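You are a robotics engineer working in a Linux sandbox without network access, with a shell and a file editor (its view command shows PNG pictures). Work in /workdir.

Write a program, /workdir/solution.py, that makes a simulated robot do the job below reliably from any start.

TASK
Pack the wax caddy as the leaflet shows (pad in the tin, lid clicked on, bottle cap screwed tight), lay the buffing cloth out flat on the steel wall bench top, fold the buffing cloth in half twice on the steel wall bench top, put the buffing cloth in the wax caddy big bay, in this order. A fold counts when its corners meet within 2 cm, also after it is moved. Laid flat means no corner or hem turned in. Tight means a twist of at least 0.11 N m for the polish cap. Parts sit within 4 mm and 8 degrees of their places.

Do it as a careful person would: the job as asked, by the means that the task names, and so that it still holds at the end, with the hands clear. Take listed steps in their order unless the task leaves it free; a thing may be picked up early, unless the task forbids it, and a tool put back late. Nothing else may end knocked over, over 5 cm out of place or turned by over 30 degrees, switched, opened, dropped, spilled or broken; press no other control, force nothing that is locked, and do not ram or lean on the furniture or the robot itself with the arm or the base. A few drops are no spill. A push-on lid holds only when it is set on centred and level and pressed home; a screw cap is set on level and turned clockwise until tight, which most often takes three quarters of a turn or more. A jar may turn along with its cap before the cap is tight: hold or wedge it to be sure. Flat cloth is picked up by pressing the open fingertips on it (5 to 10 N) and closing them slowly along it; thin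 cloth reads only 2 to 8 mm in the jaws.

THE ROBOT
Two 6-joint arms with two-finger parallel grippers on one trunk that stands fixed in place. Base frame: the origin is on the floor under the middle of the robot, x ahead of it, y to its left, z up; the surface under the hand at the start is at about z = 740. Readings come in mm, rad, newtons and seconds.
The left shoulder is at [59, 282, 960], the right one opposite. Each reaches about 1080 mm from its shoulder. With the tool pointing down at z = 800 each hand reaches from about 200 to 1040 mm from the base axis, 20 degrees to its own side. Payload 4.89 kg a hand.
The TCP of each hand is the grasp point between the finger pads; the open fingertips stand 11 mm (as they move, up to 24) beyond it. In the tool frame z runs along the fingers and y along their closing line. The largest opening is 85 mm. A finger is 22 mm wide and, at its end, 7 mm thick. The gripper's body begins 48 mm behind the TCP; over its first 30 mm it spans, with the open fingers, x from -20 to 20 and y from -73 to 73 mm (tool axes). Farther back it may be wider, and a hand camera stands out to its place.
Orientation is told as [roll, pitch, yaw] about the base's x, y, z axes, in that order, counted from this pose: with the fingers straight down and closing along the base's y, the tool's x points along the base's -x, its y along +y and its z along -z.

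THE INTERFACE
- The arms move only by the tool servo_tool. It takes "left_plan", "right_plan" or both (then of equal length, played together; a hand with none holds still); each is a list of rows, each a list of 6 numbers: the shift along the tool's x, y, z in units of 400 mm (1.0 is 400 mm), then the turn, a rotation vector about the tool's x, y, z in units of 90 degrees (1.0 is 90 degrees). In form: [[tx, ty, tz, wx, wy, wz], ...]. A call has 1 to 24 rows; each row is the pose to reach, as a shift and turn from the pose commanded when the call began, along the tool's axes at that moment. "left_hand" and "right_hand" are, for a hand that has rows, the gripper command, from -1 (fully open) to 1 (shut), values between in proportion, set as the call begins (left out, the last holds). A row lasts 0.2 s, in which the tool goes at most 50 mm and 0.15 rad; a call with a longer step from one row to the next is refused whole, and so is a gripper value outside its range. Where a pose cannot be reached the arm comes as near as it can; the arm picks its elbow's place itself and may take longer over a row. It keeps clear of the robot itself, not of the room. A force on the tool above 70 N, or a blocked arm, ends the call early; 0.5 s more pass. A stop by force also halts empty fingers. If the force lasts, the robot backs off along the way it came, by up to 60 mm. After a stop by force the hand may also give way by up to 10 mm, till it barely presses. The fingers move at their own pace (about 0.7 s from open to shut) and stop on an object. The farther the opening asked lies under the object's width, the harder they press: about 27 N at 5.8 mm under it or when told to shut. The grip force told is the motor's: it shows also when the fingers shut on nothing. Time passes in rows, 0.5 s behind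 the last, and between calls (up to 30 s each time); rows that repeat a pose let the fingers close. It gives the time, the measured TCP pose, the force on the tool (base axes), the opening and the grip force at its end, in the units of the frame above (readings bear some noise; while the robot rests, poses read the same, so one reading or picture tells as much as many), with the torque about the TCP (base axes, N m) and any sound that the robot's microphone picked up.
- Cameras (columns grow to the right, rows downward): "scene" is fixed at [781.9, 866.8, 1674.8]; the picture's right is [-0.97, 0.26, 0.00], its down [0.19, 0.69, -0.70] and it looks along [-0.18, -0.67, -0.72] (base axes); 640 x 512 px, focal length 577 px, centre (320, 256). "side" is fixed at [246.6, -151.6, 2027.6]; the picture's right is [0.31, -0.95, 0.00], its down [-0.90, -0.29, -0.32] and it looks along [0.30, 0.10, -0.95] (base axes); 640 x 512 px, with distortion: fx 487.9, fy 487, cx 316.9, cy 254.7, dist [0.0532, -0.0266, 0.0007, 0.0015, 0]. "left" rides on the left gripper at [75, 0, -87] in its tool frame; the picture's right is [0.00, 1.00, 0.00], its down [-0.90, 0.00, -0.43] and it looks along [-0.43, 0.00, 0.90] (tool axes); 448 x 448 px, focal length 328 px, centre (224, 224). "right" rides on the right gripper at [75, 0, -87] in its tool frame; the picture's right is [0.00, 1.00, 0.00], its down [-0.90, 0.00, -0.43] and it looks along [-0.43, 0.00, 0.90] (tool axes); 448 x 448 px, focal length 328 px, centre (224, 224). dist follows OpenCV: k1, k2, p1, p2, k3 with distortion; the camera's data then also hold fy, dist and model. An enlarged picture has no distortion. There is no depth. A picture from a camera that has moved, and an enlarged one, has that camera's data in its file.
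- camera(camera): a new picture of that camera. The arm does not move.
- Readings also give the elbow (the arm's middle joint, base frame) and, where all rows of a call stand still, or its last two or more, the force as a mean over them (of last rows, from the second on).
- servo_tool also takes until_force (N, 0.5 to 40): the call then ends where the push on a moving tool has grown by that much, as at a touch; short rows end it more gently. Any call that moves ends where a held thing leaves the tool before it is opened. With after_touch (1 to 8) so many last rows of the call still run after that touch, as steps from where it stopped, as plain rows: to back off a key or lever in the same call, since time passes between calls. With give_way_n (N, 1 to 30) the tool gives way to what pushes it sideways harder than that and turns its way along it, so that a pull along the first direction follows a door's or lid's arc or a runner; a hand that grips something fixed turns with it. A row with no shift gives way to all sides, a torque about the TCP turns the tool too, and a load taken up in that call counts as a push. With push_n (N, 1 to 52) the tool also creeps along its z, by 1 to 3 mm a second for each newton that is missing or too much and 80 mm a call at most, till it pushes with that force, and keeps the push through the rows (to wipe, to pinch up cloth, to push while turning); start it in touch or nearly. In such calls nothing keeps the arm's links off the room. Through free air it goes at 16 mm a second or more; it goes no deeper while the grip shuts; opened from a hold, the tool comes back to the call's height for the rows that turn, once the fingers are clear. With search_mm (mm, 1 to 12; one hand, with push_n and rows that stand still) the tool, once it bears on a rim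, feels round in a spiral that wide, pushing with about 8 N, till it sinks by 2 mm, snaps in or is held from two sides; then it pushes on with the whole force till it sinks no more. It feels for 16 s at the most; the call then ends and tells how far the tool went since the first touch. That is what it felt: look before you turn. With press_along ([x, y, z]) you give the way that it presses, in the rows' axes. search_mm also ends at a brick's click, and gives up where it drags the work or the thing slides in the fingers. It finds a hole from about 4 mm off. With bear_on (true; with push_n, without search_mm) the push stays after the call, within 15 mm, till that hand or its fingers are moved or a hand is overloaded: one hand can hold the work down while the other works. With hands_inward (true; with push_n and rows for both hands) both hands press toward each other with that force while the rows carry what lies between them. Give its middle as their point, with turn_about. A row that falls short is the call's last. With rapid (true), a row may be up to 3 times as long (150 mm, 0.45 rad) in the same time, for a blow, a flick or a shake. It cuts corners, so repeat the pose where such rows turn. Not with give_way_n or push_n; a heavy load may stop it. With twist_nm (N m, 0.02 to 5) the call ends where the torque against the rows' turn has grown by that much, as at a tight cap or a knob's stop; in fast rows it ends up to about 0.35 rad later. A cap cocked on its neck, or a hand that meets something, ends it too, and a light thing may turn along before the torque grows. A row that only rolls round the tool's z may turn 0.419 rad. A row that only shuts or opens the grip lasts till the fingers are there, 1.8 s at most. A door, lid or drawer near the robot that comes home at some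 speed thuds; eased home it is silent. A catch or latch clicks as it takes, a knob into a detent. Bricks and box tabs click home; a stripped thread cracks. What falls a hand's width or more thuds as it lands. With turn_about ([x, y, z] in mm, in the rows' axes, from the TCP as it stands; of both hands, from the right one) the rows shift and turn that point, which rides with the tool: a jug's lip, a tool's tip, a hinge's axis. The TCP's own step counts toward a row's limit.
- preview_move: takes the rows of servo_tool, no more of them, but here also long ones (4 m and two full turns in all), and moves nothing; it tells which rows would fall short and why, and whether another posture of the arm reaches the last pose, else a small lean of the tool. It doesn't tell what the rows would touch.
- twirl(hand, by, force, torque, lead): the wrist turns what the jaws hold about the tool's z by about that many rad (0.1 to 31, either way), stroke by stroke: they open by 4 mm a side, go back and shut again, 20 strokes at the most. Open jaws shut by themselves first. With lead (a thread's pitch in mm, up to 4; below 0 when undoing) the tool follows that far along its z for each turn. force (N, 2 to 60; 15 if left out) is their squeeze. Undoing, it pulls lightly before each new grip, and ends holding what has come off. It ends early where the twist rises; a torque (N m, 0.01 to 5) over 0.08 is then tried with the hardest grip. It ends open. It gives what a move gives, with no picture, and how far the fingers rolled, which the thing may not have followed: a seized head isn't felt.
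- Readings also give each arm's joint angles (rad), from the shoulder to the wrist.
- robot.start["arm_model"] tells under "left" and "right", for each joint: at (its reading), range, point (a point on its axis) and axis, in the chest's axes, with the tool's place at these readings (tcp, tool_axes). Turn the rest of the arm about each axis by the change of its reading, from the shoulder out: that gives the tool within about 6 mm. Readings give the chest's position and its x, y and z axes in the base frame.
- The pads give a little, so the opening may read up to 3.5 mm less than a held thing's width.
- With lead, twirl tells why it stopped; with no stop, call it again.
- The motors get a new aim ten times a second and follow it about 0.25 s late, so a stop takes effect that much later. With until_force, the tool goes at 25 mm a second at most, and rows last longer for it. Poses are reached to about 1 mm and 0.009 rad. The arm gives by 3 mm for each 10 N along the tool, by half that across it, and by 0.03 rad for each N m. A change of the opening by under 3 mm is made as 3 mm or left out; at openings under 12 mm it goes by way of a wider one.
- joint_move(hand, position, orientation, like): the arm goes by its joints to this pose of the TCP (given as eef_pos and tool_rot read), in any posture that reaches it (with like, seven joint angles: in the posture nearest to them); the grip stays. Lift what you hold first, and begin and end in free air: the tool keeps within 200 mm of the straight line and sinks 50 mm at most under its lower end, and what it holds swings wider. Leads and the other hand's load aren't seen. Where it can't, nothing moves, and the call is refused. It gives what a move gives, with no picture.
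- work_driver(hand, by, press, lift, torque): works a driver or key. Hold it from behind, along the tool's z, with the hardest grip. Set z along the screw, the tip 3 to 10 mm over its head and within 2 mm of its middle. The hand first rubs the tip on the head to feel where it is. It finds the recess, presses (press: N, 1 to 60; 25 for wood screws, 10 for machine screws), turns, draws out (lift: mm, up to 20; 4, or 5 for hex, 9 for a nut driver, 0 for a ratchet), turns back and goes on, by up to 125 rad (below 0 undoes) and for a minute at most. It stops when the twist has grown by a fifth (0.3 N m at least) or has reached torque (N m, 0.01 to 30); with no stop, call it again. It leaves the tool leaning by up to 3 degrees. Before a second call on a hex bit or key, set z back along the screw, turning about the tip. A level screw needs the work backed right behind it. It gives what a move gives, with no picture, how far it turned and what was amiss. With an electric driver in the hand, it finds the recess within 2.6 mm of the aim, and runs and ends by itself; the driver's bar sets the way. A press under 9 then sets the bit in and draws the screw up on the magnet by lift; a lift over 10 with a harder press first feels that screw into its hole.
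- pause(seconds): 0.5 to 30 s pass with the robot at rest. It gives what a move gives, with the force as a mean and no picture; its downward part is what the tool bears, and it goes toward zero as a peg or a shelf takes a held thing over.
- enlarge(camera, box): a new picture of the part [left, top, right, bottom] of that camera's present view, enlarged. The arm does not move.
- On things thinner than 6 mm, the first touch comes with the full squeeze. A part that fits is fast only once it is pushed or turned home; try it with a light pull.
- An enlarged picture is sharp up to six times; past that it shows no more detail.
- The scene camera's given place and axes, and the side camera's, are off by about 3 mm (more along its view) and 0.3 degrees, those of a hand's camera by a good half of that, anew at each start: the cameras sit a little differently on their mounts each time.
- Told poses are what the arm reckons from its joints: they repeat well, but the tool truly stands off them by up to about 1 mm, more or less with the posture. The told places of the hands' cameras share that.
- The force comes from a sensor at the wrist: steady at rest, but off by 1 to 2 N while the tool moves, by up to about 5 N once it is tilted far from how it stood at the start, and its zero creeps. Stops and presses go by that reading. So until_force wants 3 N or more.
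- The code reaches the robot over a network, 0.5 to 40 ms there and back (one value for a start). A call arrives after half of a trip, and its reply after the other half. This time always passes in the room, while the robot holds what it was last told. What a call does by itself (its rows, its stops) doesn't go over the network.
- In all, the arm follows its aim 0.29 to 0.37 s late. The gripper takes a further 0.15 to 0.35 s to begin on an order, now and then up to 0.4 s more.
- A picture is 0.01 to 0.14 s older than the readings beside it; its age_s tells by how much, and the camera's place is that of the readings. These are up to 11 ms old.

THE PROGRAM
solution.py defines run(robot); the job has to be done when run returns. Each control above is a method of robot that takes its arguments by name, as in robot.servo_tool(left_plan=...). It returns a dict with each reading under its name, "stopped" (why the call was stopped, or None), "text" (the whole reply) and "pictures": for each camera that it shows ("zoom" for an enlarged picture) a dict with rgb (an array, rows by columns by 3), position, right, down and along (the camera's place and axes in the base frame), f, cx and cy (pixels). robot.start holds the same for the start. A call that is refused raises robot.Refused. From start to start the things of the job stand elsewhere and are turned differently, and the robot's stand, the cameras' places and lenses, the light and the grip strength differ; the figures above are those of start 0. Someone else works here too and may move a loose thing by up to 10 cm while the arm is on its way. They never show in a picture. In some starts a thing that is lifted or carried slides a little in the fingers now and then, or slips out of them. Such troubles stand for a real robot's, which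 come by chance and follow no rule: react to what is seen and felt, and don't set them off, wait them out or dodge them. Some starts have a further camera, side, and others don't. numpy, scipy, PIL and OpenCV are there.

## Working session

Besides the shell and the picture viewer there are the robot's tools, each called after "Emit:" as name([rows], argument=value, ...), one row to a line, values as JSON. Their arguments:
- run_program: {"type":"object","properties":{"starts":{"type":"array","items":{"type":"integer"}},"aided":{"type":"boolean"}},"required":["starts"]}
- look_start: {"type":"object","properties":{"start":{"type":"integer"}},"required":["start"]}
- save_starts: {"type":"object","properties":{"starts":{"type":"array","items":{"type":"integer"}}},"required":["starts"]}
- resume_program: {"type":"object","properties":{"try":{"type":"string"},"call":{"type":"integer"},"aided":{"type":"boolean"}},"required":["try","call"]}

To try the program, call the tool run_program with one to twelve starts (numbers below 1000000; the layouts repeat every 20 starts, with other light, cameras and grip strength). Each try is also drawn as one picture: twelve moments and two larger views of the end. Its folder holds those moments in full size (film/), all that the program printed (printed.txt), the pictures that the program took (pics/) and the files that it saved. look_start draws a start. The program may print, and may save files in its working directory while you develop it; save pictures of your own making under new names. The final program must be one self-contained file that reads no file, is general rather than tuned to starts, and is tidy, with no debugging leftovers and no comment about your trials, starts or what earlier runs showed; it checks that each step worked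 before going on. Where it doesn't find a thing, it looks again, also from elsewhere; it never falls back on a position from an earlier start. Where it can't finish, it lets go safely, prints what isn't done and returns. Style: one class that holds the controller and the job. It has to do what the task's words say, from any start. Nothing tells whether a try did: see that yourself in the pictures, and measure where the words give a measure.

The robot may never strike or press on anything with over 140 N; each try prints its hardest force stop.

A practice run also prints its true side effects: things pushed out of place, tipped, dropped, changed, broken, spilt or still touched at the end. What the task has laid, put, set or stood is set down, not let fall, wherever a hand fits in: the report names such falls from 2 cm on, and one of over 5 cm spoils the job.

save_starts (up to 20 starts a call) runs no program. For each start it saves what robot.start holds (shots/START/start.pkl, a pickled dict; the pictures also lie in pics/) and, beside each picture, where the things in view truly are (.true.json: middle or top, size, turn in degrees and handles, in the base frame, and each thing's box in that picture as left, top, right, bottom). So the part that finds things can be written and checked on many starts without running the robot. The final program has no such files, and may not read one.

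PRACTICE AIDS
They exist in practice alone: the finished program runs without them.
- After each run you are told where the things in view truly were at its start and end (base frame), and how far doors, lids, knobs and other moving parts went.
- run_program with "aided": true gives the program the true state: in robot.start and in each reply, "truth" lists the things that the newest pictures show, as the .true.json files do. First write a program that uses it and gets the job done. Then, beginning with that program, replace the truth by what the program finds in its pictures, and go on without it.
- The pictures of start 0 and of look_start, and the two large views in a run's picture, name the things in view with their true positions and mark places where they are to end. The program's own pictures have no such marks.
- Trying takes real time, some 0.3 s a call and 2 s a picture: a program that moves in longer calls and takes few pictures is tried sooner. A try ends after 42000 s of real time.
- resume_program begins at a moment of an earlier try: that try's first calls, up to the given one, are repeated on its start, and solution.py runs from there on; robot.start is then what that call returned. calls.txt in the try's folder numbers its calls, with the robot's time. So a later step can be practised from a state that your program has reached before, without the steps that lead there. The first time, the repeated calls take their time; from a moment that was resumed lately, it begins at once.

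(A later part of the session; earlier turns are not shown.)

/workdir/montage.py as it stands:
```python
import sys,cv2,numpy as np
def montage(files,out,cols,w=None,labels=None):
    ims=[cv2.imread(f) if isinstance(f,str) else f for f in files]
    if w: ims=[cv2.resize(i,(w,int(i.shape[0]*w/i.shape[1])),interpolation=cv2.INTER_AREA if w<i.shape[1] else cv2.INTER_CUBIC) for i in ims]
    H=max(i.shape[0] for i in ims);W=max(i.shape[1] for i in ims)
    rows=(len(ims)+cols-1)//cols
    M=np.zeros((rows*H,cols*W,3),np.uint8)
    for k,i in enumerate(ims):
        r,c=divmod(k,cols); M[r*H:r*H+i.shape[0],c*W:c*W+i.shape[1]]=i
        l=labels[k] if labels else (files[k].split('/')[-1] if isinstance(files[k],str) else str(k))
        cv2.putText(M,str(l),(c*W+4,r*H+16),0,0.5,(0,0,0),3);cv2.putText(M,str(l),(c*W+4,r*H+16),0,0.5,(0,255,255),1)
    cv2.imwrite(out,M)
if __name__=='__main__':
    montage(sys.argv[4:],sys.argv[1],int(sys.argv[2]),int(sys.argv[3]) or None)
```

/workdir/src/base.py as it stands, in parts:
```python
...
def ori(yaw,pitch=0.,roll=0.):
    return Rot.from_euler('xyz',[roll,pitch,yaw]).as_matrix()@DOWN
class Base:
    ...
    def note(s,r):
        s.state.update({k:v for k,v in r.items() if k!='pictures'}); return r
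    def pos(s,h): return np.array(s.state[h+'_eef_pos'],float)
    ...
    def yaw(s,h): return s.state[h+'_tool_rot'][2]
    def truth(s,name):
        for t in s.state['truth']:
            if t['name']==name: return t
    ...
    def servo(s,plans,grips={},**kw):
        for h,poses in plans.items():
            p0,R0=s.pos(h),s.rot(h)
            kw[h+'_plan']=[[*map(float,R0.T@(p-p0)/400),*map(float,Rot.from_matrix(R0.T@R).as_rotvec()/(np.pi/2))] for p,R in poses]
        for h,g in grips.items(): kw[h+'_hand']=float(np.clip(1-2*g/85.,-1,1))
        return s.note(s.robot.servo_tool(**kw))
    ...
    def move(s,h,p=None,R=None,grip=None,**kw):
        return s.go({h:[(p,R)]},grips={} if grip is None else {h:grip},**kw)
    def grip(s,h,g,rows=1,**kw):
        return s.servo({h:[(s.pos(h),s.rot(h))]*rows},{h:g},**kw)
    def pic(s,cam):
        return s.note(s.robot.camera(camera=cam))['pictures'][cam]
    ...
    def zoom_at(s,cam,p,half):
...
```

Emit:
run_program(starts=[0], aided=true)

```text
start 0: the program ran to its end; ended at 23 s after 23 calls; force stops 0; side effects: none; picture: runs/003_start0/film.png
truly, at the start (base frame, mm): paste wax tin middle [597.0, 390.0, 759.0], turned 129.0 degrees; polish bottle middle [530.0, 265.0, 784.0], turned 117.0 degrees; detail brush middle [672.0, 163.0, 778.0], turned -102.0 degrees; applicator pad middle [622.0, -25.0, 748.0], turned 128.0 degrees; wax tin lid middle [555.0, 167.0, 752.0], turned 110.0 degrees; polish cap middle [729.0, 4.0, 748.0], turned -41.0 degrees; buffing cloth middle [817.0, 313.0, 755.0], its own corners [[843.0, 354.0, 741.0], [905.0, 299.0, 758.0], [734.0, 218.0, 742.0], [780.0, 389.0, 741.0]], 30% lying open; steel wall bench top top [680.0, -45.0, 740.0],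 turned -90.0 degrees; wax caddy big bay top [691.0, -380.0, 744.0], turned -90.0 degrees; wax caddy middle [730.0, -380.0, 755.0], turned -90.0 degrees; leaflet middle [936.0, -19.0, 873.0], turned -93.0 degrees
truly, at the end (base frame, mm): paste wax tin middle [597.0, 390.0, 759.0], turned 129.0 degrees; polish bottle middle [530.0, 265.0, 784.0], turned 117.0 degrees; detail brush middle [672.0, 163.0, 778.0], turned -102.0 degrees; applicator pad middle [622.0, -25.0, 748.0], turned 128.0 degrees; wax tin lid middle [555.0, 167.0, 752.0], turned 110.0 degrees; polish cap middle [729.0, 4.0, 748.0], turned -41.0 degrees; buffing cloth middle [817.0, 313.0, 755.0], its own corners [[843.0, 354.0, 741.0], [905.0, 299.0, 758.0], [734.0, 218.0, 742.0], [780.0, 389.0, 741.0]], 30% lying open; steel wall bench top top [680.0, -45.0, 740.0], turned -90.0 degrees; wax caddy big bay top [691.0, -380.0, 744.0], turned -90.0 degrees; wax caddy middle [730.0, -380.0, 755.0], turned -90.0 degrees; leaflet middle [936.0, -19.0, 873.0], turned -93.0 degrees
m t 2.5 [895.3, -379.8, 929.7] [0.0, 0.002, 0.0] F [-0.6, -0.2, -0.1] T [0.03, -0.09, 0.0] open 85.3 0.0 | None []
m t 6.0 [839.4, -325.4, 929.5] [-0.003, 0.0, 1.573] F [-0.1, -0.1, -0.3] T [0.01, 0.0, 0.01] open 85.3 0.1 | None []
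m t 12.7 [839.7, -435.0, 930.0] [0.0, 0.0, -1.574] F [0.3, 0.1, -0.3] T [-0.02, 0.06, 0.0] open 85.3 0.1 | None []
m t 16.1 [599.8, 100.3, 990.3] [-0.005, 0.002, -1.571] F [-0.1, -0.8, -0.6] T [0.11, 0.0, 0.01] open 85.3 0.1 | None []
g t 17.7 [599.7, 100.5, 990.3] [0.003, -0.002, -1.569] F [-0.4, 0.6, 0.0] T [-0.08, -0.06, 0.01] open 60.5 0.0 | None []
g t 18.9 [599.7, 100.4, 990.3] [0.003, -0.002, -1.569] F [-0.1, 0.5, -0.3] T [-0.07, -0.01, 0.0] open 40.5 0.1 | None []
g t 20.2 [599.7, 100.4, 990.3] [0.003, -0.002, -1.569] F [-0.2, 0.4, -0.1] T [-0.05, -0.02, 0.01] open 20.5 0.1 | None []
g t 21.5 [599.7, 100.4, 990.3] [0.003, -0.002, -1.569] F [-0.3, 0.3, 0.0] T [-0.03, -0.05, 0.01] open 10.5 0.0 | None []
g t 22.8 [599.7, 100.4, 990.3] [0.003, -0.002, -1.569] F [-0.2, 0.3, -0.2] T [-0.03, -0.02, 0.01] open 0.0 19.9 | None []
```

```bash
cd /workdir; d=$(ls -d runs/* | tail -1); python3 montage.py v/a.png 4 480 $(ls $d/pics/*.png | grep -v 000_)
```

```text
(no output)
```

View /workdir/v/a.png

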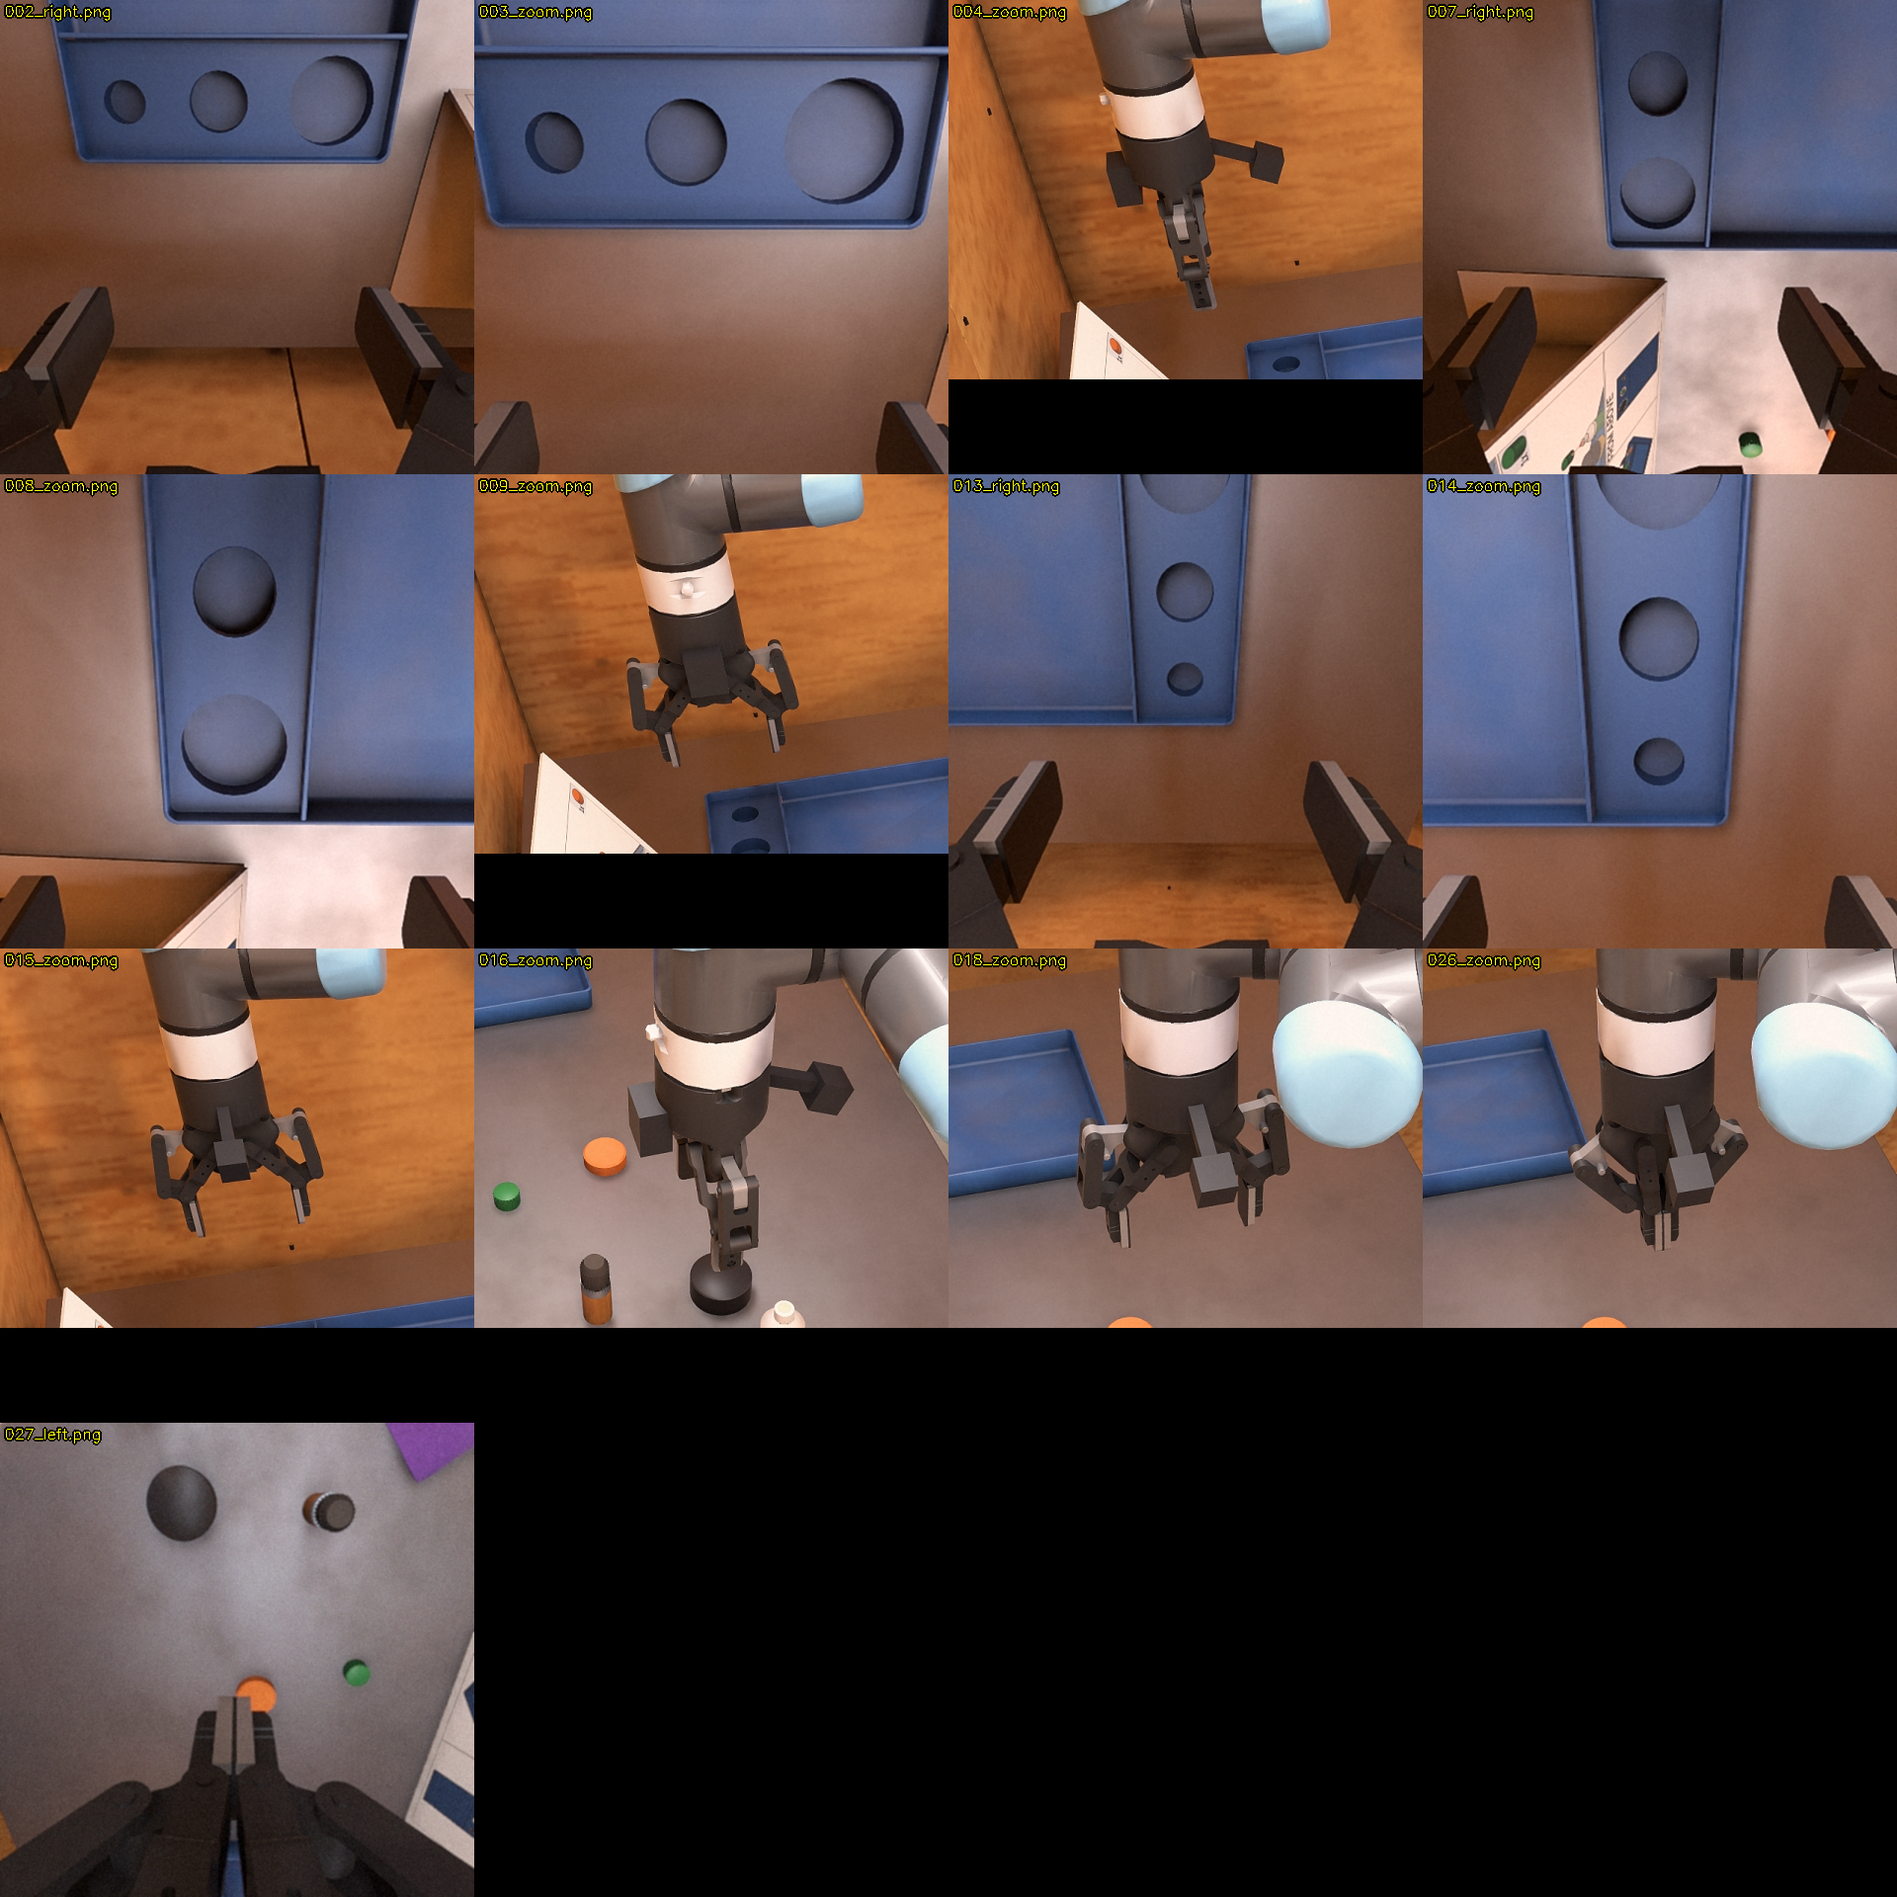

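```bash
cd /workdir; cat > tools.py <<'E'
import json,cv2,numpy as np,glob
from montage import montage
def load(f):
    f=f[:-4] if f.endswith('.png') else f
    c=json.load(open(f+'.json'))
    for k in('position','right','down','along'): c[k]=np.array(c[k],float)
    c['rgb']=cv2.imread(f+'.png')[:,:,::-1].copy(); return c
def project(c,P):
    d=np.asarray(P,float)-c['position']; z=d@c['along']
    return np.stack([c['cx']+c['f']*(d@c['right'])/z,c['cy']+c['f']*(d@c['down'])/z],-1)
def ortho(c,cx,cy,half,z,res,off=0.5):
    """picture up = +x, left = +y"""
    g=np.arange(-half,half,res)+res/2
    X,Y=np.meshgrid(cx-g,cy-g,indexing='ij')
    uv=project(c,np.stack([X,Y,np.full_like(X,z)],-1)).astype(np.float32)-off
    return cv2.remap(c['rgb'],uv[...,0],uv[...,1],cv2.INTER_CUBIC)
def unproject(c,uv,z):
    uv=np.asarray(uv,float)
    d=c['along']+((uv[...,:1]-c['cx'])*c['right']+(uv[...,1:]-c['cy'])*c['down'])/c['f']
    return c['position']+d*((z-c['position'][2])/d[...,2:])
def last(): return sorted(glob.glob('runs/*'))[-1]
E
python3 -c "
from tools import *
d=last()
ims=[]
for z in (760,765):
  for n in ('003_zoom','008_zoom','014_zoom'):
    c=load(d+'/pics/'+n); im=ortho(c,840,-380,120,z,0.4)[150:450,:,::-1].copy()
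    im=cv2.convertScaleAbs(im,alpha=2)
    for k in range(0,600,25): cv2.line(im,(k,148),(k,152),(0,255,255),1)
    for k in range(0,300,25): cv2.line(im,(298,k),(302,k),(0,255,255),1)
    ims.append(im)
montage(ims,'v/a.png',3)
print(json.load(open(d+'/pics/003_zoom.json')),json.load(open(d+'/pics/002_right.json')))
"; cat $(ls -d runs/* | tail -1)/calls.txt; ls -l --time-style=full-iso $(ls -d runs/* | tail -1)/pics/*.png | awk '{print $7,$9}'
```

```text
{'position': [821.4, -379.8, 1016.4], 'right': [0.0014, 1.0, 0.0012], 'down': [0.9031, -0.0018, 0.4295], 'along': [0.4295, 0.0004, -0.9031], 'f': 459.0, 'cx': 224.0, 'cy': 313.6, 'age_s': 0.032} {'position': [821.5, -379.8, 1016.6], 'right': [0.0013, 1.0, 0.0012], 'down': [0.9031, -0.0018, 0.4294], 'along': [0.4294, 0.0005, -0.9031], 'f': 327.9, 'cx': 224.0, 'cy': 224.0, 'age_s': 0.049}
1 2.5 s servo_tool
2 2.6 s camera
3 2.6 s enlarge
4 2.6 s enlarge
5 6.0 s servo_tool
6 6.0 s camera
7 6.0 s enlarge
8 6.1 s enlarge
9 9.4 s servo_tool
10 12.7 s servo_tool
11 12.7 s camera
12 12.7 s enlarge
13 12.8 s enlarge
14 12.8 s enlarge
15 16.1 s servo_tool
16 16.2 s enlarge
17 17.7 s servo_tool
18 18.9 s servo_tool
19 20.2 s servo_tool
20 21.5 s servo_tool
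21 22.8 s servo_tool
22 22.8 s enlarge
23 22.9 s camera
00:00:00.000000000 runs/003_start0/pics/000_left.png
00:00:00.000000000 runs/003_start0/pics/000_right.png
00:00:00.000000000 runs/003_start0/pics/000_scene.png
00:00:00.000000000 runs/003_start0/pics/000_side.png
00:00:00.000000000 runs/003_start0/pics/002_right.png
00:00:00.000000000 runs/003_start0/pics/003_zoom.png
00:00:00.000000000 runs/003_start0/pics/004_zoom.png
00:00:00.000000000 runs/003_start0/pics/007_right.png
00:00:00.000000000 runs/003_start0/pics/008_zoom.png
00:00:00.000000000 runs/003_start0/pics/009_zoom.png
00:00:00.000000000 runs/003_start0/pics/013_right.png
00:00:00.000000000 runs/003_start0/pics/014_zoom.png
00:00:00.000000000 runs/003_start0/pics/015_zoom.png
00:00:00.000000000 runs/003_start0/pics/016_zoom.png
00:00:00.000000000 runs/003_start0/pics/018_zoom.png
00:00:00.000000000 runs/003_start0/pics/026_zoom.png
00:00:00.000000000 runs/003_start0/pics/027_left.png
```

View /workdir/v/a.png

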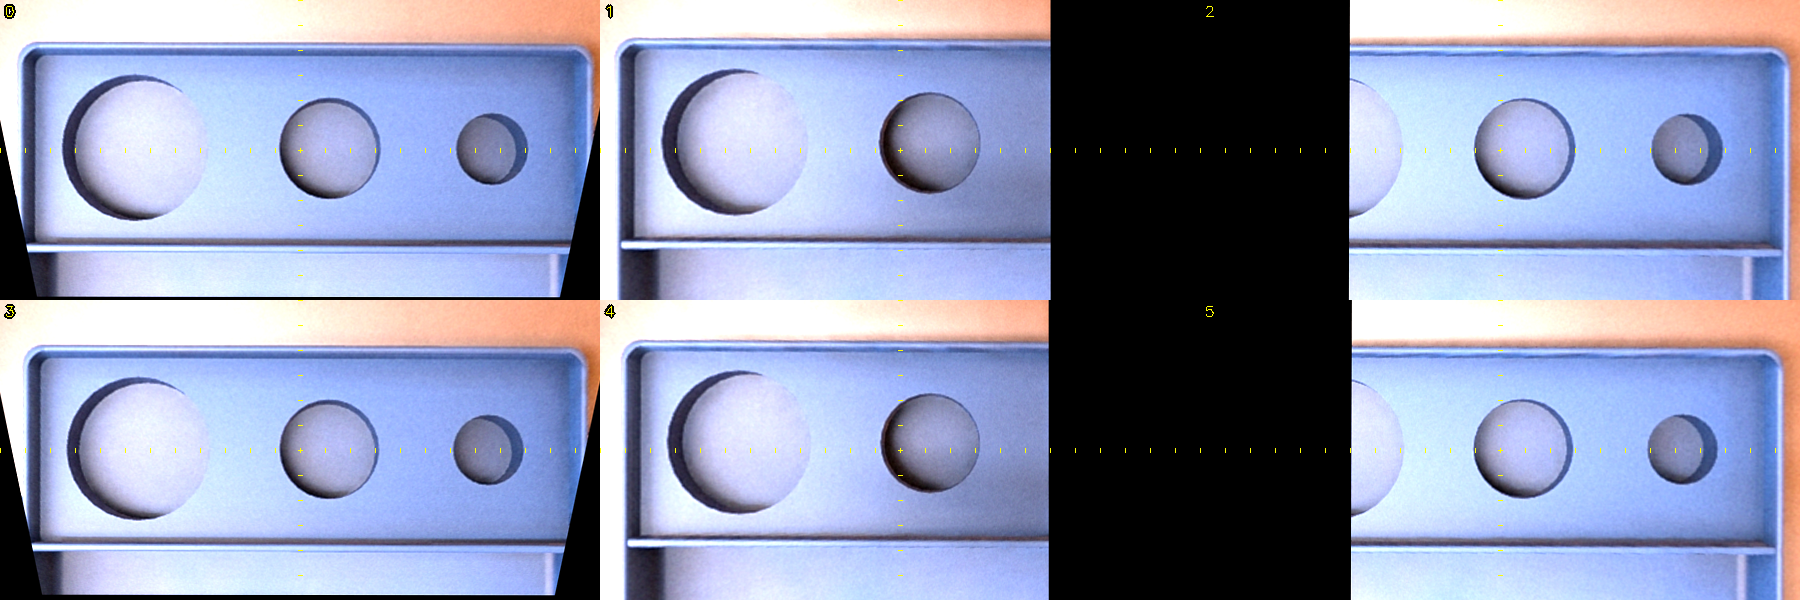

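```bash
cd /workdir
cat > exp.py <<'E'
import time
def tip(g): return 24-57.15*(1-np.sqrt(1-((g/2-6)/57.15)**2))
def run(robot):
    s=Base(robot); T0=time.time()
    def say(tag,h,r): s.say('%4.0f %s'%(time.time()-T0,tag),h,r)
    T={t['name']:np.array(t.get('centre',t.get('top')),float) for t in s.state['truth']}
    cad=T['wax caddy']; W=[cad[:2]+[111,y] for y in (65.5,-11,-76)]
    def pick(h,xy,d,ztip,yaw):
        r=s.move(h,[*xy,900],ori(yaw),grip=min(85,d+20))
        r=s.move(h,[*xy,ztip+tip(d)],ori(yaw),step=25); say('down',h,r)
        r=s.grip(h,0); say('grip',h,r)
        r=s.move(h,[*xy,900],ori(yaw),step=25); say('up',h,r)
    def put(h,xy,d,z,yaw,f=5):
        r=s.move(h,[*xy,900],ori(yaw))
        r=s.move(h,[*xy,z+25],ori(yaw),step=25,hold=2); say('above',h,r)
        r=s.move(h,[*xy,z-8],ori(yaw),step=3,until_force=f); say('touch',h,r)
    def leave(h,d):
        r=s.grip(h,d+8); say('open',h,r)
        p=s.pos(h); s.move(h,[p[0],p[1],900])
    # fingertip heights
    for g in (85,56,25):
        s.move('right',[450,-150,780],ori(0),grip=g,hold=2)
        r=s.move('right',[450,-150,740],ori(0),step=3,until_force=4); say('tip %d'%g,'right',r)
        s.move('right',[450,-150,790],ori(0))
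    s.move('right',[500,-400,950],ori(0))
    S=np.array([450,-60.])
    pick('left',T['paste wax tin'][:2],56,750,0)
    put('left',S,56,750+tip(56),0); leave('left',56); s.move('left',[450,480,1000],ori(0))
    # side view of the tin
    s.move('right',[S[0],S[1]-90,900],ori(np.pi/2)); 
    s.move('right',[S[0],S[1]-90,820],ori(np.pi/2),grip=85); s.zoom_at('right',[*S,759],45)
    s.move('right',[S[0],S[1]-90,900],ori(np.pi/2)); 
    pick('right',S,56,760,np.pi/2); s.pic('right')
    put('right',W[0],56,764+tip(56),np.pi/2); leave('right',52); s.pic('right'); print(s.truth('paste wax tin'))
    pick('right',T['applicator pad'][:2],44,746,np.pi/2)
    put('right',W[0],44,784+tip(44),np.pi/2); leave('right',44); s.pic('right'); print(s.truth('applicator pad'))
    pick('right',T['wax tin lid'][:2],58,748,np.pi/2); s.pic('right')
    put('right',W[0],58,780+tip(58),np.pi/2); s.pic('right'); print(s.truth('wax tin lid'))
    r=s.grip('right',0,rows=8,push_n=20); say('push20','right',r)
    r=s.grip('right',0,rows=8,push_n=45); say('push45','right',r)
    leave('right',58); s.pic('right'); print(s.truth('wax tin lid'))
    pick('right',T['polish bottle'][:2],38,780,np.pi/2); s.pic('right')
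    put('right',W[1],38,784+tip(38),np.pi/2); leave('right',38); s.pic('right'); print(s.truth('polish bottle'))
    pick('right',T['polish cap'][:2],25,744,np.pi/2); s.pic('right')
    put('right',W[1],25,822+tip(25),np.pi/2,f=4); s.pic('right'); print(s.truth('polish cap'),s.truth('polish bottle'))
E
cat src/base.py exp.py > solution.py
```

```text
(no output)
```

Emit:
run_program(starts=[0], aided=true)

```text
start 0: the program ran to its end; ended at 144 s after 79 calls; force stops 0; side effects: wx cap is still touched; picture: runs/004_start0/film.png
truly, at the start (base frame, mm): paste wax tin middle [597.0, 390.0, 759.0], turned 129.0 degrees; polish bottle middle [530.0, 265.0, 784.0], turned 117.0 degrees; detail brush middle [672.0, 163.0, 778.0], turned -102.0 degrees; applicator pad middle [622.0, -25.0, 748.0], turned 128.0 degrees; wax tin lid middle [555.0, 167.0, 752.0], turned 110.0 degrees; polish cap middle [729.0, 4.0, 748.0], turned -41.0 degrees; buffing cloth middle [817.0, 313.0, 755.0], its own corners [[843.0, 354.0, 741.0], [905.0, 299.0, 758.0], [734.0, 218.0, 742.0], [780.0, 389.0, 741.0]], 30% lying open; steel wall bench top top [680.0, -45.0, 740.0], turned -90.0 degrees; wax caddy big bay top [691.0, -380.0, 744.0], turned -90.0 degrees; wax caddy middle [730.0, -380.0, 755.0], turned -90.0 degrees; leaflet middle [936.0, -19.0, 873.0], turned -93.0 degrees
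truly, at the end (base frame, mm): paste wax tin middle [842.0, -314.0, 763.0], turned 127.0 degrees; polish bottle middle [840.0, -392.0, 788.0], turned 117.0 degrees; detail brush middle [672.0, 163.0, 778.0], turned -102.0 degrees; applicator pad middle [840.0, -315.0, 786.0], turned 128.0 degrees; wax tin lid middle [605.0, 232.0, 752.0], turned 109.0 degrees; polish cap middle [840.0, -392.0, 835.0], turned -42.0 degrees; buffing cloth middle [817.0, 313.0, 755.0], its own corners [[843.0, 354.0, 741.0], [905.0, 299.0, 758.0], [734.0, 218.0, 742.0], [780.0, 389.0, 741.0]], 30% lying open; steel wall bench top top [680.0, -45.0, 740.0], turned -90.0 degrees; wax caddy big bay top [692.0, -380.0, 744.0], turned -90.0 degrees; wax caddy middle [731.0, -380.0, 755.0], turned -90.0 degrees; leaflet middle [936.0, -19.0, 873.0], turned -93.0 degrees
, 'tilt': 0, 'foot_top_z': [740.0, 764.0]}
 304 down t 112.4 [529.9, 265.5, 802.2] [0.003, -0.002, 1.571] F [0.0, -0.3, 0.2] T [0.05, 0.02, 0.0] open 58.1 0.1 | None []
 309 grip t 113.9 [530.7, 265.4, 802.3] [0.002, -0.003, 1.571] F [0.2, -0.3, 0.7] T [0.05, -0.02, 0.01] open 36.7 26.7 | None []
 318 up t 115.6 [529.9, 265.1, 899.6] [-0.001, 0.0, 1.571] F [0.0, -0.3, -1.4] T [0.06, -0.01, -0.01] open 36.7 26.3 | None []
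 350 above t 121.8 [841.2, -390.6, 831.2] [-0.003, -0.002, 1.573] F [-0.1, -0.3, -0.3] T [0.06, -0.02, 0.01] open 36.7 26.8 | None []
 363 touch t 124.6 [841.7, -391.1, 806.4] [0.004, 0.002, 1.564] F [-0.2, -0.2, 0.9] T [0.07, -0.09, 0.02] open 36.7 26.8 | stopped in row 11 (right hand): the force on the tool changed by as much as was asked; the commanded pose now lies on the row's line, as far along as the tool got ["stopped in row 11 (right hand): the force on the tool changed by as much as was asked; the commanded pose now lies on the row's line, as far along as the tool got"]
 368 open t 125.9 [841.7, -391.1, 806.4] [0.004, 0.002, 1.564] F [0.0, -0.1, 0.0] T [0.02, 0.01, 0.02] open 45.6 0.1 | None []
{'name': 'polish bottle', 'centre': [841.0, -391.0, 788.0], 'size': [38.0, 38.0, 89.0], 'yaw': 117.0, 'tilt': 0, 'foot_top_z': [744.0, 833.0]}
 385 down t 132.0 [728.8, 4.2, 768.3] [0.0, 0.0, 1.573] F [0.0, -0.2, 0.5] T [0.04, 0.0, 0.02] open 45.6 0.0 | None []
 394 grip t 134.1 [728.8, 4.1, 768.3] [0.0, 0.0, 1.573] F [-0.2, -0.1, 0.1] T [0.01, -0.02, 0.02] open 24.8 26.8 | None []
 405 up t 136.0 [728.9, 3.8, 900.5] [0.0, 0.0, 1.573] F [-0.2, -0.4, -0.1] T [0.06, -0.03, -0.03] open 24.8 27.2 | None []
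 439 above t 142.2 [840.8, -391.4, 870.7] [0.0, 0.0, 1.573] F [0.1, -0.4, 0.5] T [0.06, 0.03, 0.02] open 24.8 27.1 | None []
 453 touch t 144.4 [840.7, -391.6, 854.9] [0.0, 0.0, 1.564] F [0.1, -0.3, 0.8] T [0.05, 0.02, 0.02] open 24.8 26.6 | stopped in row 8 (right hand): the force on the tool changed by as much as was asked; the commanded pose now lies on the row's line, as far along as the tool got ["stopped in row 8 (right hand): the force on the tool changed by as much as was asked; the commanded pose now lies on the row's line, as far along as the tool got"]
{'name': 'polish cap', 'centre': [840.0, -392.0, 835.0], 'size': [25.0, 25.0, 17.0], 'yaw': -42.0, 'tilt': 0, 'foot_top_z': [827.0, 844.0]} {'name': 'polish bottle', 'centre': [840.0, -392.0, 788.0], 'size': [38.0, 38.0, 89.0], 'yaw': 117.0, 'tilt': 0, 'foot_top_z': [744.0, 833.0]}
```

```bash
cd /workdir; d=$(ls -d runs/* | tail -1); cat $d/printed.txt | cut -c1-260; python3 montage.py v/a.png 5 380 $(ls $d/pics/*.png | grep -v 000_)
```

```text
  19 tip 85 t 5.9 [449.6, -150.4, 751.0] [0.0, -0.002, 0.0] F [-0.5, 0.1, 1.2] T [-0.04, -0.04, 0.02] open 85.3 0.1 | stopped in row 12 (right hand): the force on the tool changed by as much as was asked; the commanded pose now lies on the row's line, as far a
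  30 tip 56 t 10.5 [450.2, -150.2, 760.0] [0.0, 0.0, 0.0] F [-0.4, 0.2, 0.9] T [-0.01, -0.07, 0.01] open 56.4 0.1 | stopped in row 9 (right hand): the force on the tool changed by as much as was asked; the commanded pose now lies on the row's line, as far alon
  40 tip 25 t 14.7 [449.7, -149.9, 764.1] [0.0, 0.0, 0.0] F [0.1, -0.3, 0.9] T [0.05, -0.01, 0.02] open 25.1 0.1 | stopped in row 8 (right hand): the force on the tool changed by as much as was asked; the commanded pose now lies on the row's line, as far along
  54 down t 21.3 [597.6, 390.2, 770.3] [0.0, 0.0, 0.0] F [-0.7, -0.1, -0.1] T [0.02, -0.1, 0.01] open 76.4 0.0 | None []
  59 grip t 23.4 [597.5, 390.1, 770.4] [0.0, 0.0, 0.0] F [-0.9, -0.2, -0.2] T [0.03, -0.13, 0.0] open 55.6 26.7 | None []
  65 up t 25.3 [596.6, 390.1, 899.9] [0.0, 0.0, 0.0] F [-0.6, 0.2, -1.8] T [-0.02, -0.09, -0.01] open 55.6 26.7 | None []
  80 above t 30.6 [450.4, -59.7, 794.6] [0.0, 0.004, 0.0] F [0.0, 0.0, -0.7] T [0.0, 0.01, 0.02] open 55.6 26.6 | None []
  87 touch t 33.4 [450.6, -60.0, 770.5] [-0.002, -0.005, 0.0] F [-0.1, -0.1, 0.5] T [0.0, -0.06, 0.0] open 55.6 26.4 | stopped in row 11 (left hand): the force on the tool changed by as much as was asked; the commanded pose now lies on the row's line, as far a
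  90 open t 34.9 [450.5, -60.0, 770.5] [-0.002, -0.005, 0.0] F [0.1, -0.2, 0.2] T [0.03, 0.01, 0.01] open 64.8 0.0 | None []
 119 down t 49.0 [450.4, -60.0, 779.8] [0.002, 0.002, 1.571] F [-0.3, -0.1, 0.0] T [0.03, -0.04, 0.02] open 76.4 0.1 | None []
 124 grip t 51.1 [450.3, -60.0, 779.9] [0.0, 0.0, 1.571] F [-0.3, 0.2, -0.2] T [0.0, -0.02, 0.02] open 55.6 27.1 | None []
 128 up t 52.8 [449.8, -60.4, 899.9] [0.002, 0.002, 1.571] F [-0.3, 0.0, -1.2] T [0.01, -0.05, -0.01] open 55.6 26.9 | None []
 141 above t 57.8 [840.8, -314.4, 808.8] [0.0, 0.004, 1.573] F [-0.4, 0.0, -0.6] T [0.0, -0.05, 0.02] open 55.6 26.4 | None []
 148 touch t 60.6 [841.3, -314.2, 784.8] [0.0, 0.002, 1.562] F [-0.8, -0.7, 1.5] T [0.1, -0.09, 0.0] open 55.6 26.3 | stopped in row 11 (right hand): the force on the tool changed by as much as was asked; the commanded pose now lies on the row's line, as far a
 152 open t 62.4 [841.1, -314.2, 784.9] [0.009, 0.0, 1.562] F [-0.4, -0.2, -0.1] T [0.04, -0.04, 0.0] open 59.9 0.0 | None []
{'name': 'paste wax tin', 'centre': [841.0, -314.0, 763.0], 'size': [56.0, 56.0, 38.0], 'yaw': 128.0, 'tilt': 0, 'foot_top_z': [744.0, 782.0]}
 164 down t 68.3 [621.9, -24.2, 767.7] [0.0, -0.007, 1.571] F [-0.2, -0.1, 0.2] T [0.01, 0.0, 0.0] open 64.0 0.0 | None []
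 169 grip t 70.4 [622.0, -24.2, 767.5] [0.0, -0.007, 1.571] F [-0.1, 0.1, 0.2] T [-0.01, 0.01, 0.02] open 43.5 26.6 | None []
 174 up t 72.3 [621.6, -24.8, 900.5] [0.0, 0.0, 1.571] F [-0.5, -0.6, -0.8] T [0.09, -0.07, 0.0] open 43.5 26.3 | None []
 185 above t 76.7 [841.4, -314.1, 831.0] [0.0, 0.002, 1.571] F [-0.3, -0.2, 0.2] T [0.03, -0.03, 0.0] open 43.5 26.7 | None []
 194 touch t 79.6 [841.6, -314.1, 805.5] [0.0, 0.002, 1.571] F [-0.8, -0.5, 1.1] T [0.08, -0.08, 0.01] open 43.5 27.0 | stopped in row 12 (right hand): the force on the tool changed by as much as was asked; the commanded pose now lies on the row's line, as far
 198 open t 80.9 [840.8, -313.9, 805.4] [0.0, 0.002, 1.571] F [-0.2, -0.2, -0.2] T [0.04, -0.02, 0.0] open 52.4 0.1 | None []
{'name': 'applicator pad', 'centre': [841.0, -315.0, 786.0], 'size': [44.0, 44.0, 16.0], 'yaw': 128.0, 'tilt': 0, 'foot_top_z': [778.0, 794.0]}
 222 down t 87.8 [555.3, 167.0, 768.0] [-0.003, -0.003, 1.571] F [-0.2, -0.5, -0.1] T [0.08, 0.0, 0.01] open 78.3 0.1 | None []
 226 grip t 89.4 [555.2, 167.0, 767.9] [-0.003, -0.003, 1.571] F [-0.1, 0.0, -0.4] T [0.02, 0.01, 0.0] open 0.0 21.8 | None []
 231 up t 91.3 [555.2, 167.2, 900.3] [-0.004, 0.003, 1.571] F [-0.5, -0.1, -0.4] T [0.02, -0.04, -0.03] open 0.0 21.3 | None []
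 250 above t 96.7 [840.8, -315.0, 824.2] [0.002, -0.002, 1.571] F [0.1, 0.0, 0.4] T [0.03, 0.03, 0.02] open 0.0 21.6 | None []
 254 touch t 98.3 [841.1, -315.0, 818.2] [0.002, 0.0, 1.571] F [-0.1, -0.4, 0.5] T [0.07, 0.01, 0.01] open 0.0 21.2 | stopped in row 5 (right hand): the force on the tool changed by as much as was asked; the commanded pose now lies on the row's line, as far al
{'name': 'wax tin lid', 'centre': [605.0, 232.0, 752.0], 'size': [58.0, 58.0, 24.0], 'yaw': 109.0, 'tilt': 0, 'foot_top_z': [740.0, 764.0]}
 263 push20 t 100.6 [841.2, -315.0, 818.1] [0.0, 0.0, 1.571] F [-5.5, -0.7, 19.2] T [0.05, 0.12, 0.0] open 0.0 16.6 | None []
 273 push45 t 102.9 [841.5, -314.9, 818.0] [-0.005, 0.002, 1.573] F [-12.8, -1.1, 45.9] T [0.03, 0.29, 0.03] open 0.0 17.0 | None []
 281 open t 105.5 [842.4, -315.0, 818.3] [-0.004, 0.0, 1.573] F [-0.4, -0.1, 0.2] T [0.02, -0.05, 0.01] open 65.9 0.0 | None []
{'name': 'wax tin lid', 'centre': [605.0, 232.0, 752.0], 'size': [58.0, 58.0, 24.0], 'yaw': 109.0, 'tilt': 0, 'foot_top_z': [740.0, 764.0]}
 304 down t 112.4 [529.9, 265.5, 802.2] [0.003, -0.002, 1.571] F [0.0, -0.3, 0.2] T [0.05, 0.02, 0.0] open 58.1 0.1 | None []
 309 grip t 113.9 [530.7, 265.4, 802.3] [0.002, -0.003, 1.571] F [0.2, -0.3, 0.7] T [0.05, -0.02, 0.01] open 36.7 26.7 | None []
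 318 up t 115.6 [529.9, 265.1, 899.6] [-0.001, 0.0, 1.571] F [0.0, -0.3, -1.4] T [0.06, -0.01, -0.01] open 36.7 26.3 | None []
 350 above t 121.8 [841.2, -390.6, 831.2] [-0.003, -0.002, 1.573] F [-0.1, -0.3, -0.3] T [0.06, -0.02, 0.01] open 36.7 26.8 | None []
 363 touch t 124.6 [841.7, -391.1, 806.4] [0.004, 0.002, 1.564] F [-0.2, -0.2, 0.9] T [0.07, -0.09, 0.02] open 36.7 26.8 | stopped in row 11 (right hand): the force on the tool changed by as much as was asked; the commanded pose now lies on the row's line, as 
 368 open t 125.9 [841.7, -391.1, 806.4] [0.004, 0.002, 1.564] F [0.0, -0.1, 0.0] T [0.02, 0.01, 0.02] open 45.6 0.1 | None []
{'name': 'polish bottle', 'centre': [841.0, -391.0, 788.0], 'size': [38.0, 38.0, 89.0], 'yaw': 117.0, 'tilt': 0, 'foot_top_z': [744.0, 833.0]}
 385 down t 132.0 [728.8, 4.2, 768.3] [0.0, 0.0, 1.573] F [0.0, -0.2, 0.5] T [0.04, 0.0, 0.02] open 45.6 0.0 | None []
 394 grip t 134.1 [728.8, 4.1, 768.3] [0.0, 0.0, 1.573] F [-0.2, -0.1, 0.1] T [0.01, -0.02, 0.02] open 24.8 26.8 | None []
 405 up t 136.0 [728.9, 3.8, 900.5] [0.0, 0.0, 1.573] F [-0.2, -0.4, -0.1] T [0.06, -0.03, -0.03] open 24.8 27.2 | None []
 439 above t 142.2 [840.8, -391.4, 870.7] [0.0, 0.0, 1.573] F [0.1, -0.4, 0.5] T [0.06, 0.03, 0.02] open 24.8 27.1 | None []
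 453 touch t 144.4 [840.7, -391.6, 854.9] [0.0, 0.0, 1.564] F [0.1, -0.3, 0.8] T [0.05, 0.02, 0.02] open 24.8 26.6 | stopped in row 8 (right hand): the force on the tool changed by as much as was asked; the commanded pose now lies on the row's line, as far alo
{'name': 'polish cap', 'centre': [840.0, -392.0, 835.0], 'size': [25.0, 25.0, 17.0], 'yaw': -42.0, 'tilt': 0, 'foot_top_z': [827.0, 844.0]} {'name': 'polish bottle', 'centre': [840.0, -392.0, 788.0], 'size': [38.0, 38.0, 89.0], 'yaw': 117.0, 'tilt': 0, 'foot_t
```

View /workdir/v/a.png

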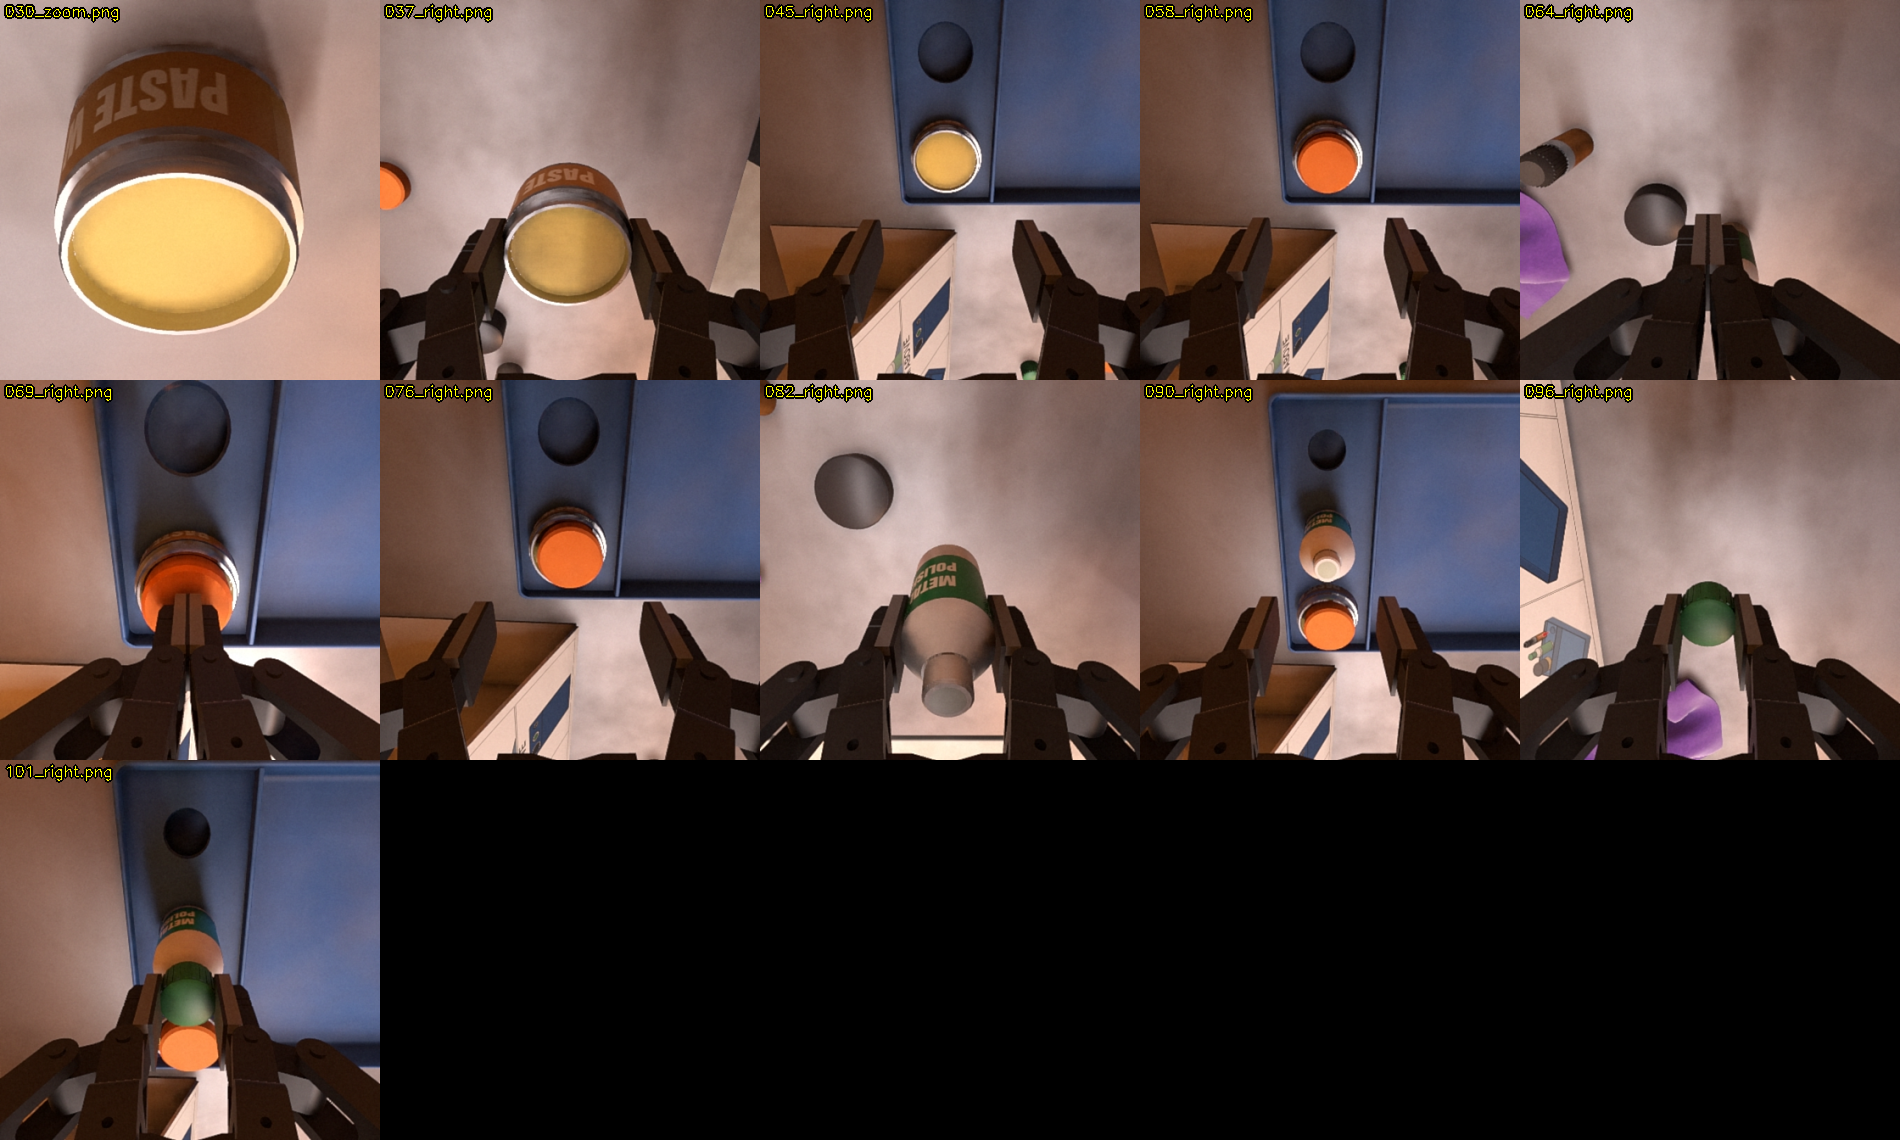

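```bash
cd /workdir
cat > exp.py <<'E'
import time
def tip(g): return 24-57.15*(1-np.sqrt(1-((g/2-6)/57.15)**2))
def run(robot):
    s=Base(robot); T0=time.time()
    def say(tag,h,r): s.say('%4.0f %s'%(time.time()-T0,tag),h,r)
    def tr(*n):
        s.pic('right'); print([(t['name'],t['centre'],t['yaw'],t['tilt'],t['foot_top_z']) for t in map(s.truth,n) if t])
    h='right'
    print(s.state["right joints allow a turn about the tool's z of"])
    for k in range(4):
        p=s.pos(h); y=s.yaw(h)
        r=s.servo({h:[(p,ori(y-0.2*i)) for i in range(1,6)]},push_n=6,twist_nm=0.2); say('turn',h,r)
        r=s.note(robot.pause(seconds=.5)); say('p',h,r)
        tr('polish cap','polish bottle')
    r=s.note(robot.twirl(hand=h,by=6,lead=3,torque=0.15,force=20)); say('twirl',h,r)
    tr('polish cap','polish bottle')
E
cat src/base.py exp.py > solution.py
```

```text
(no output)
```

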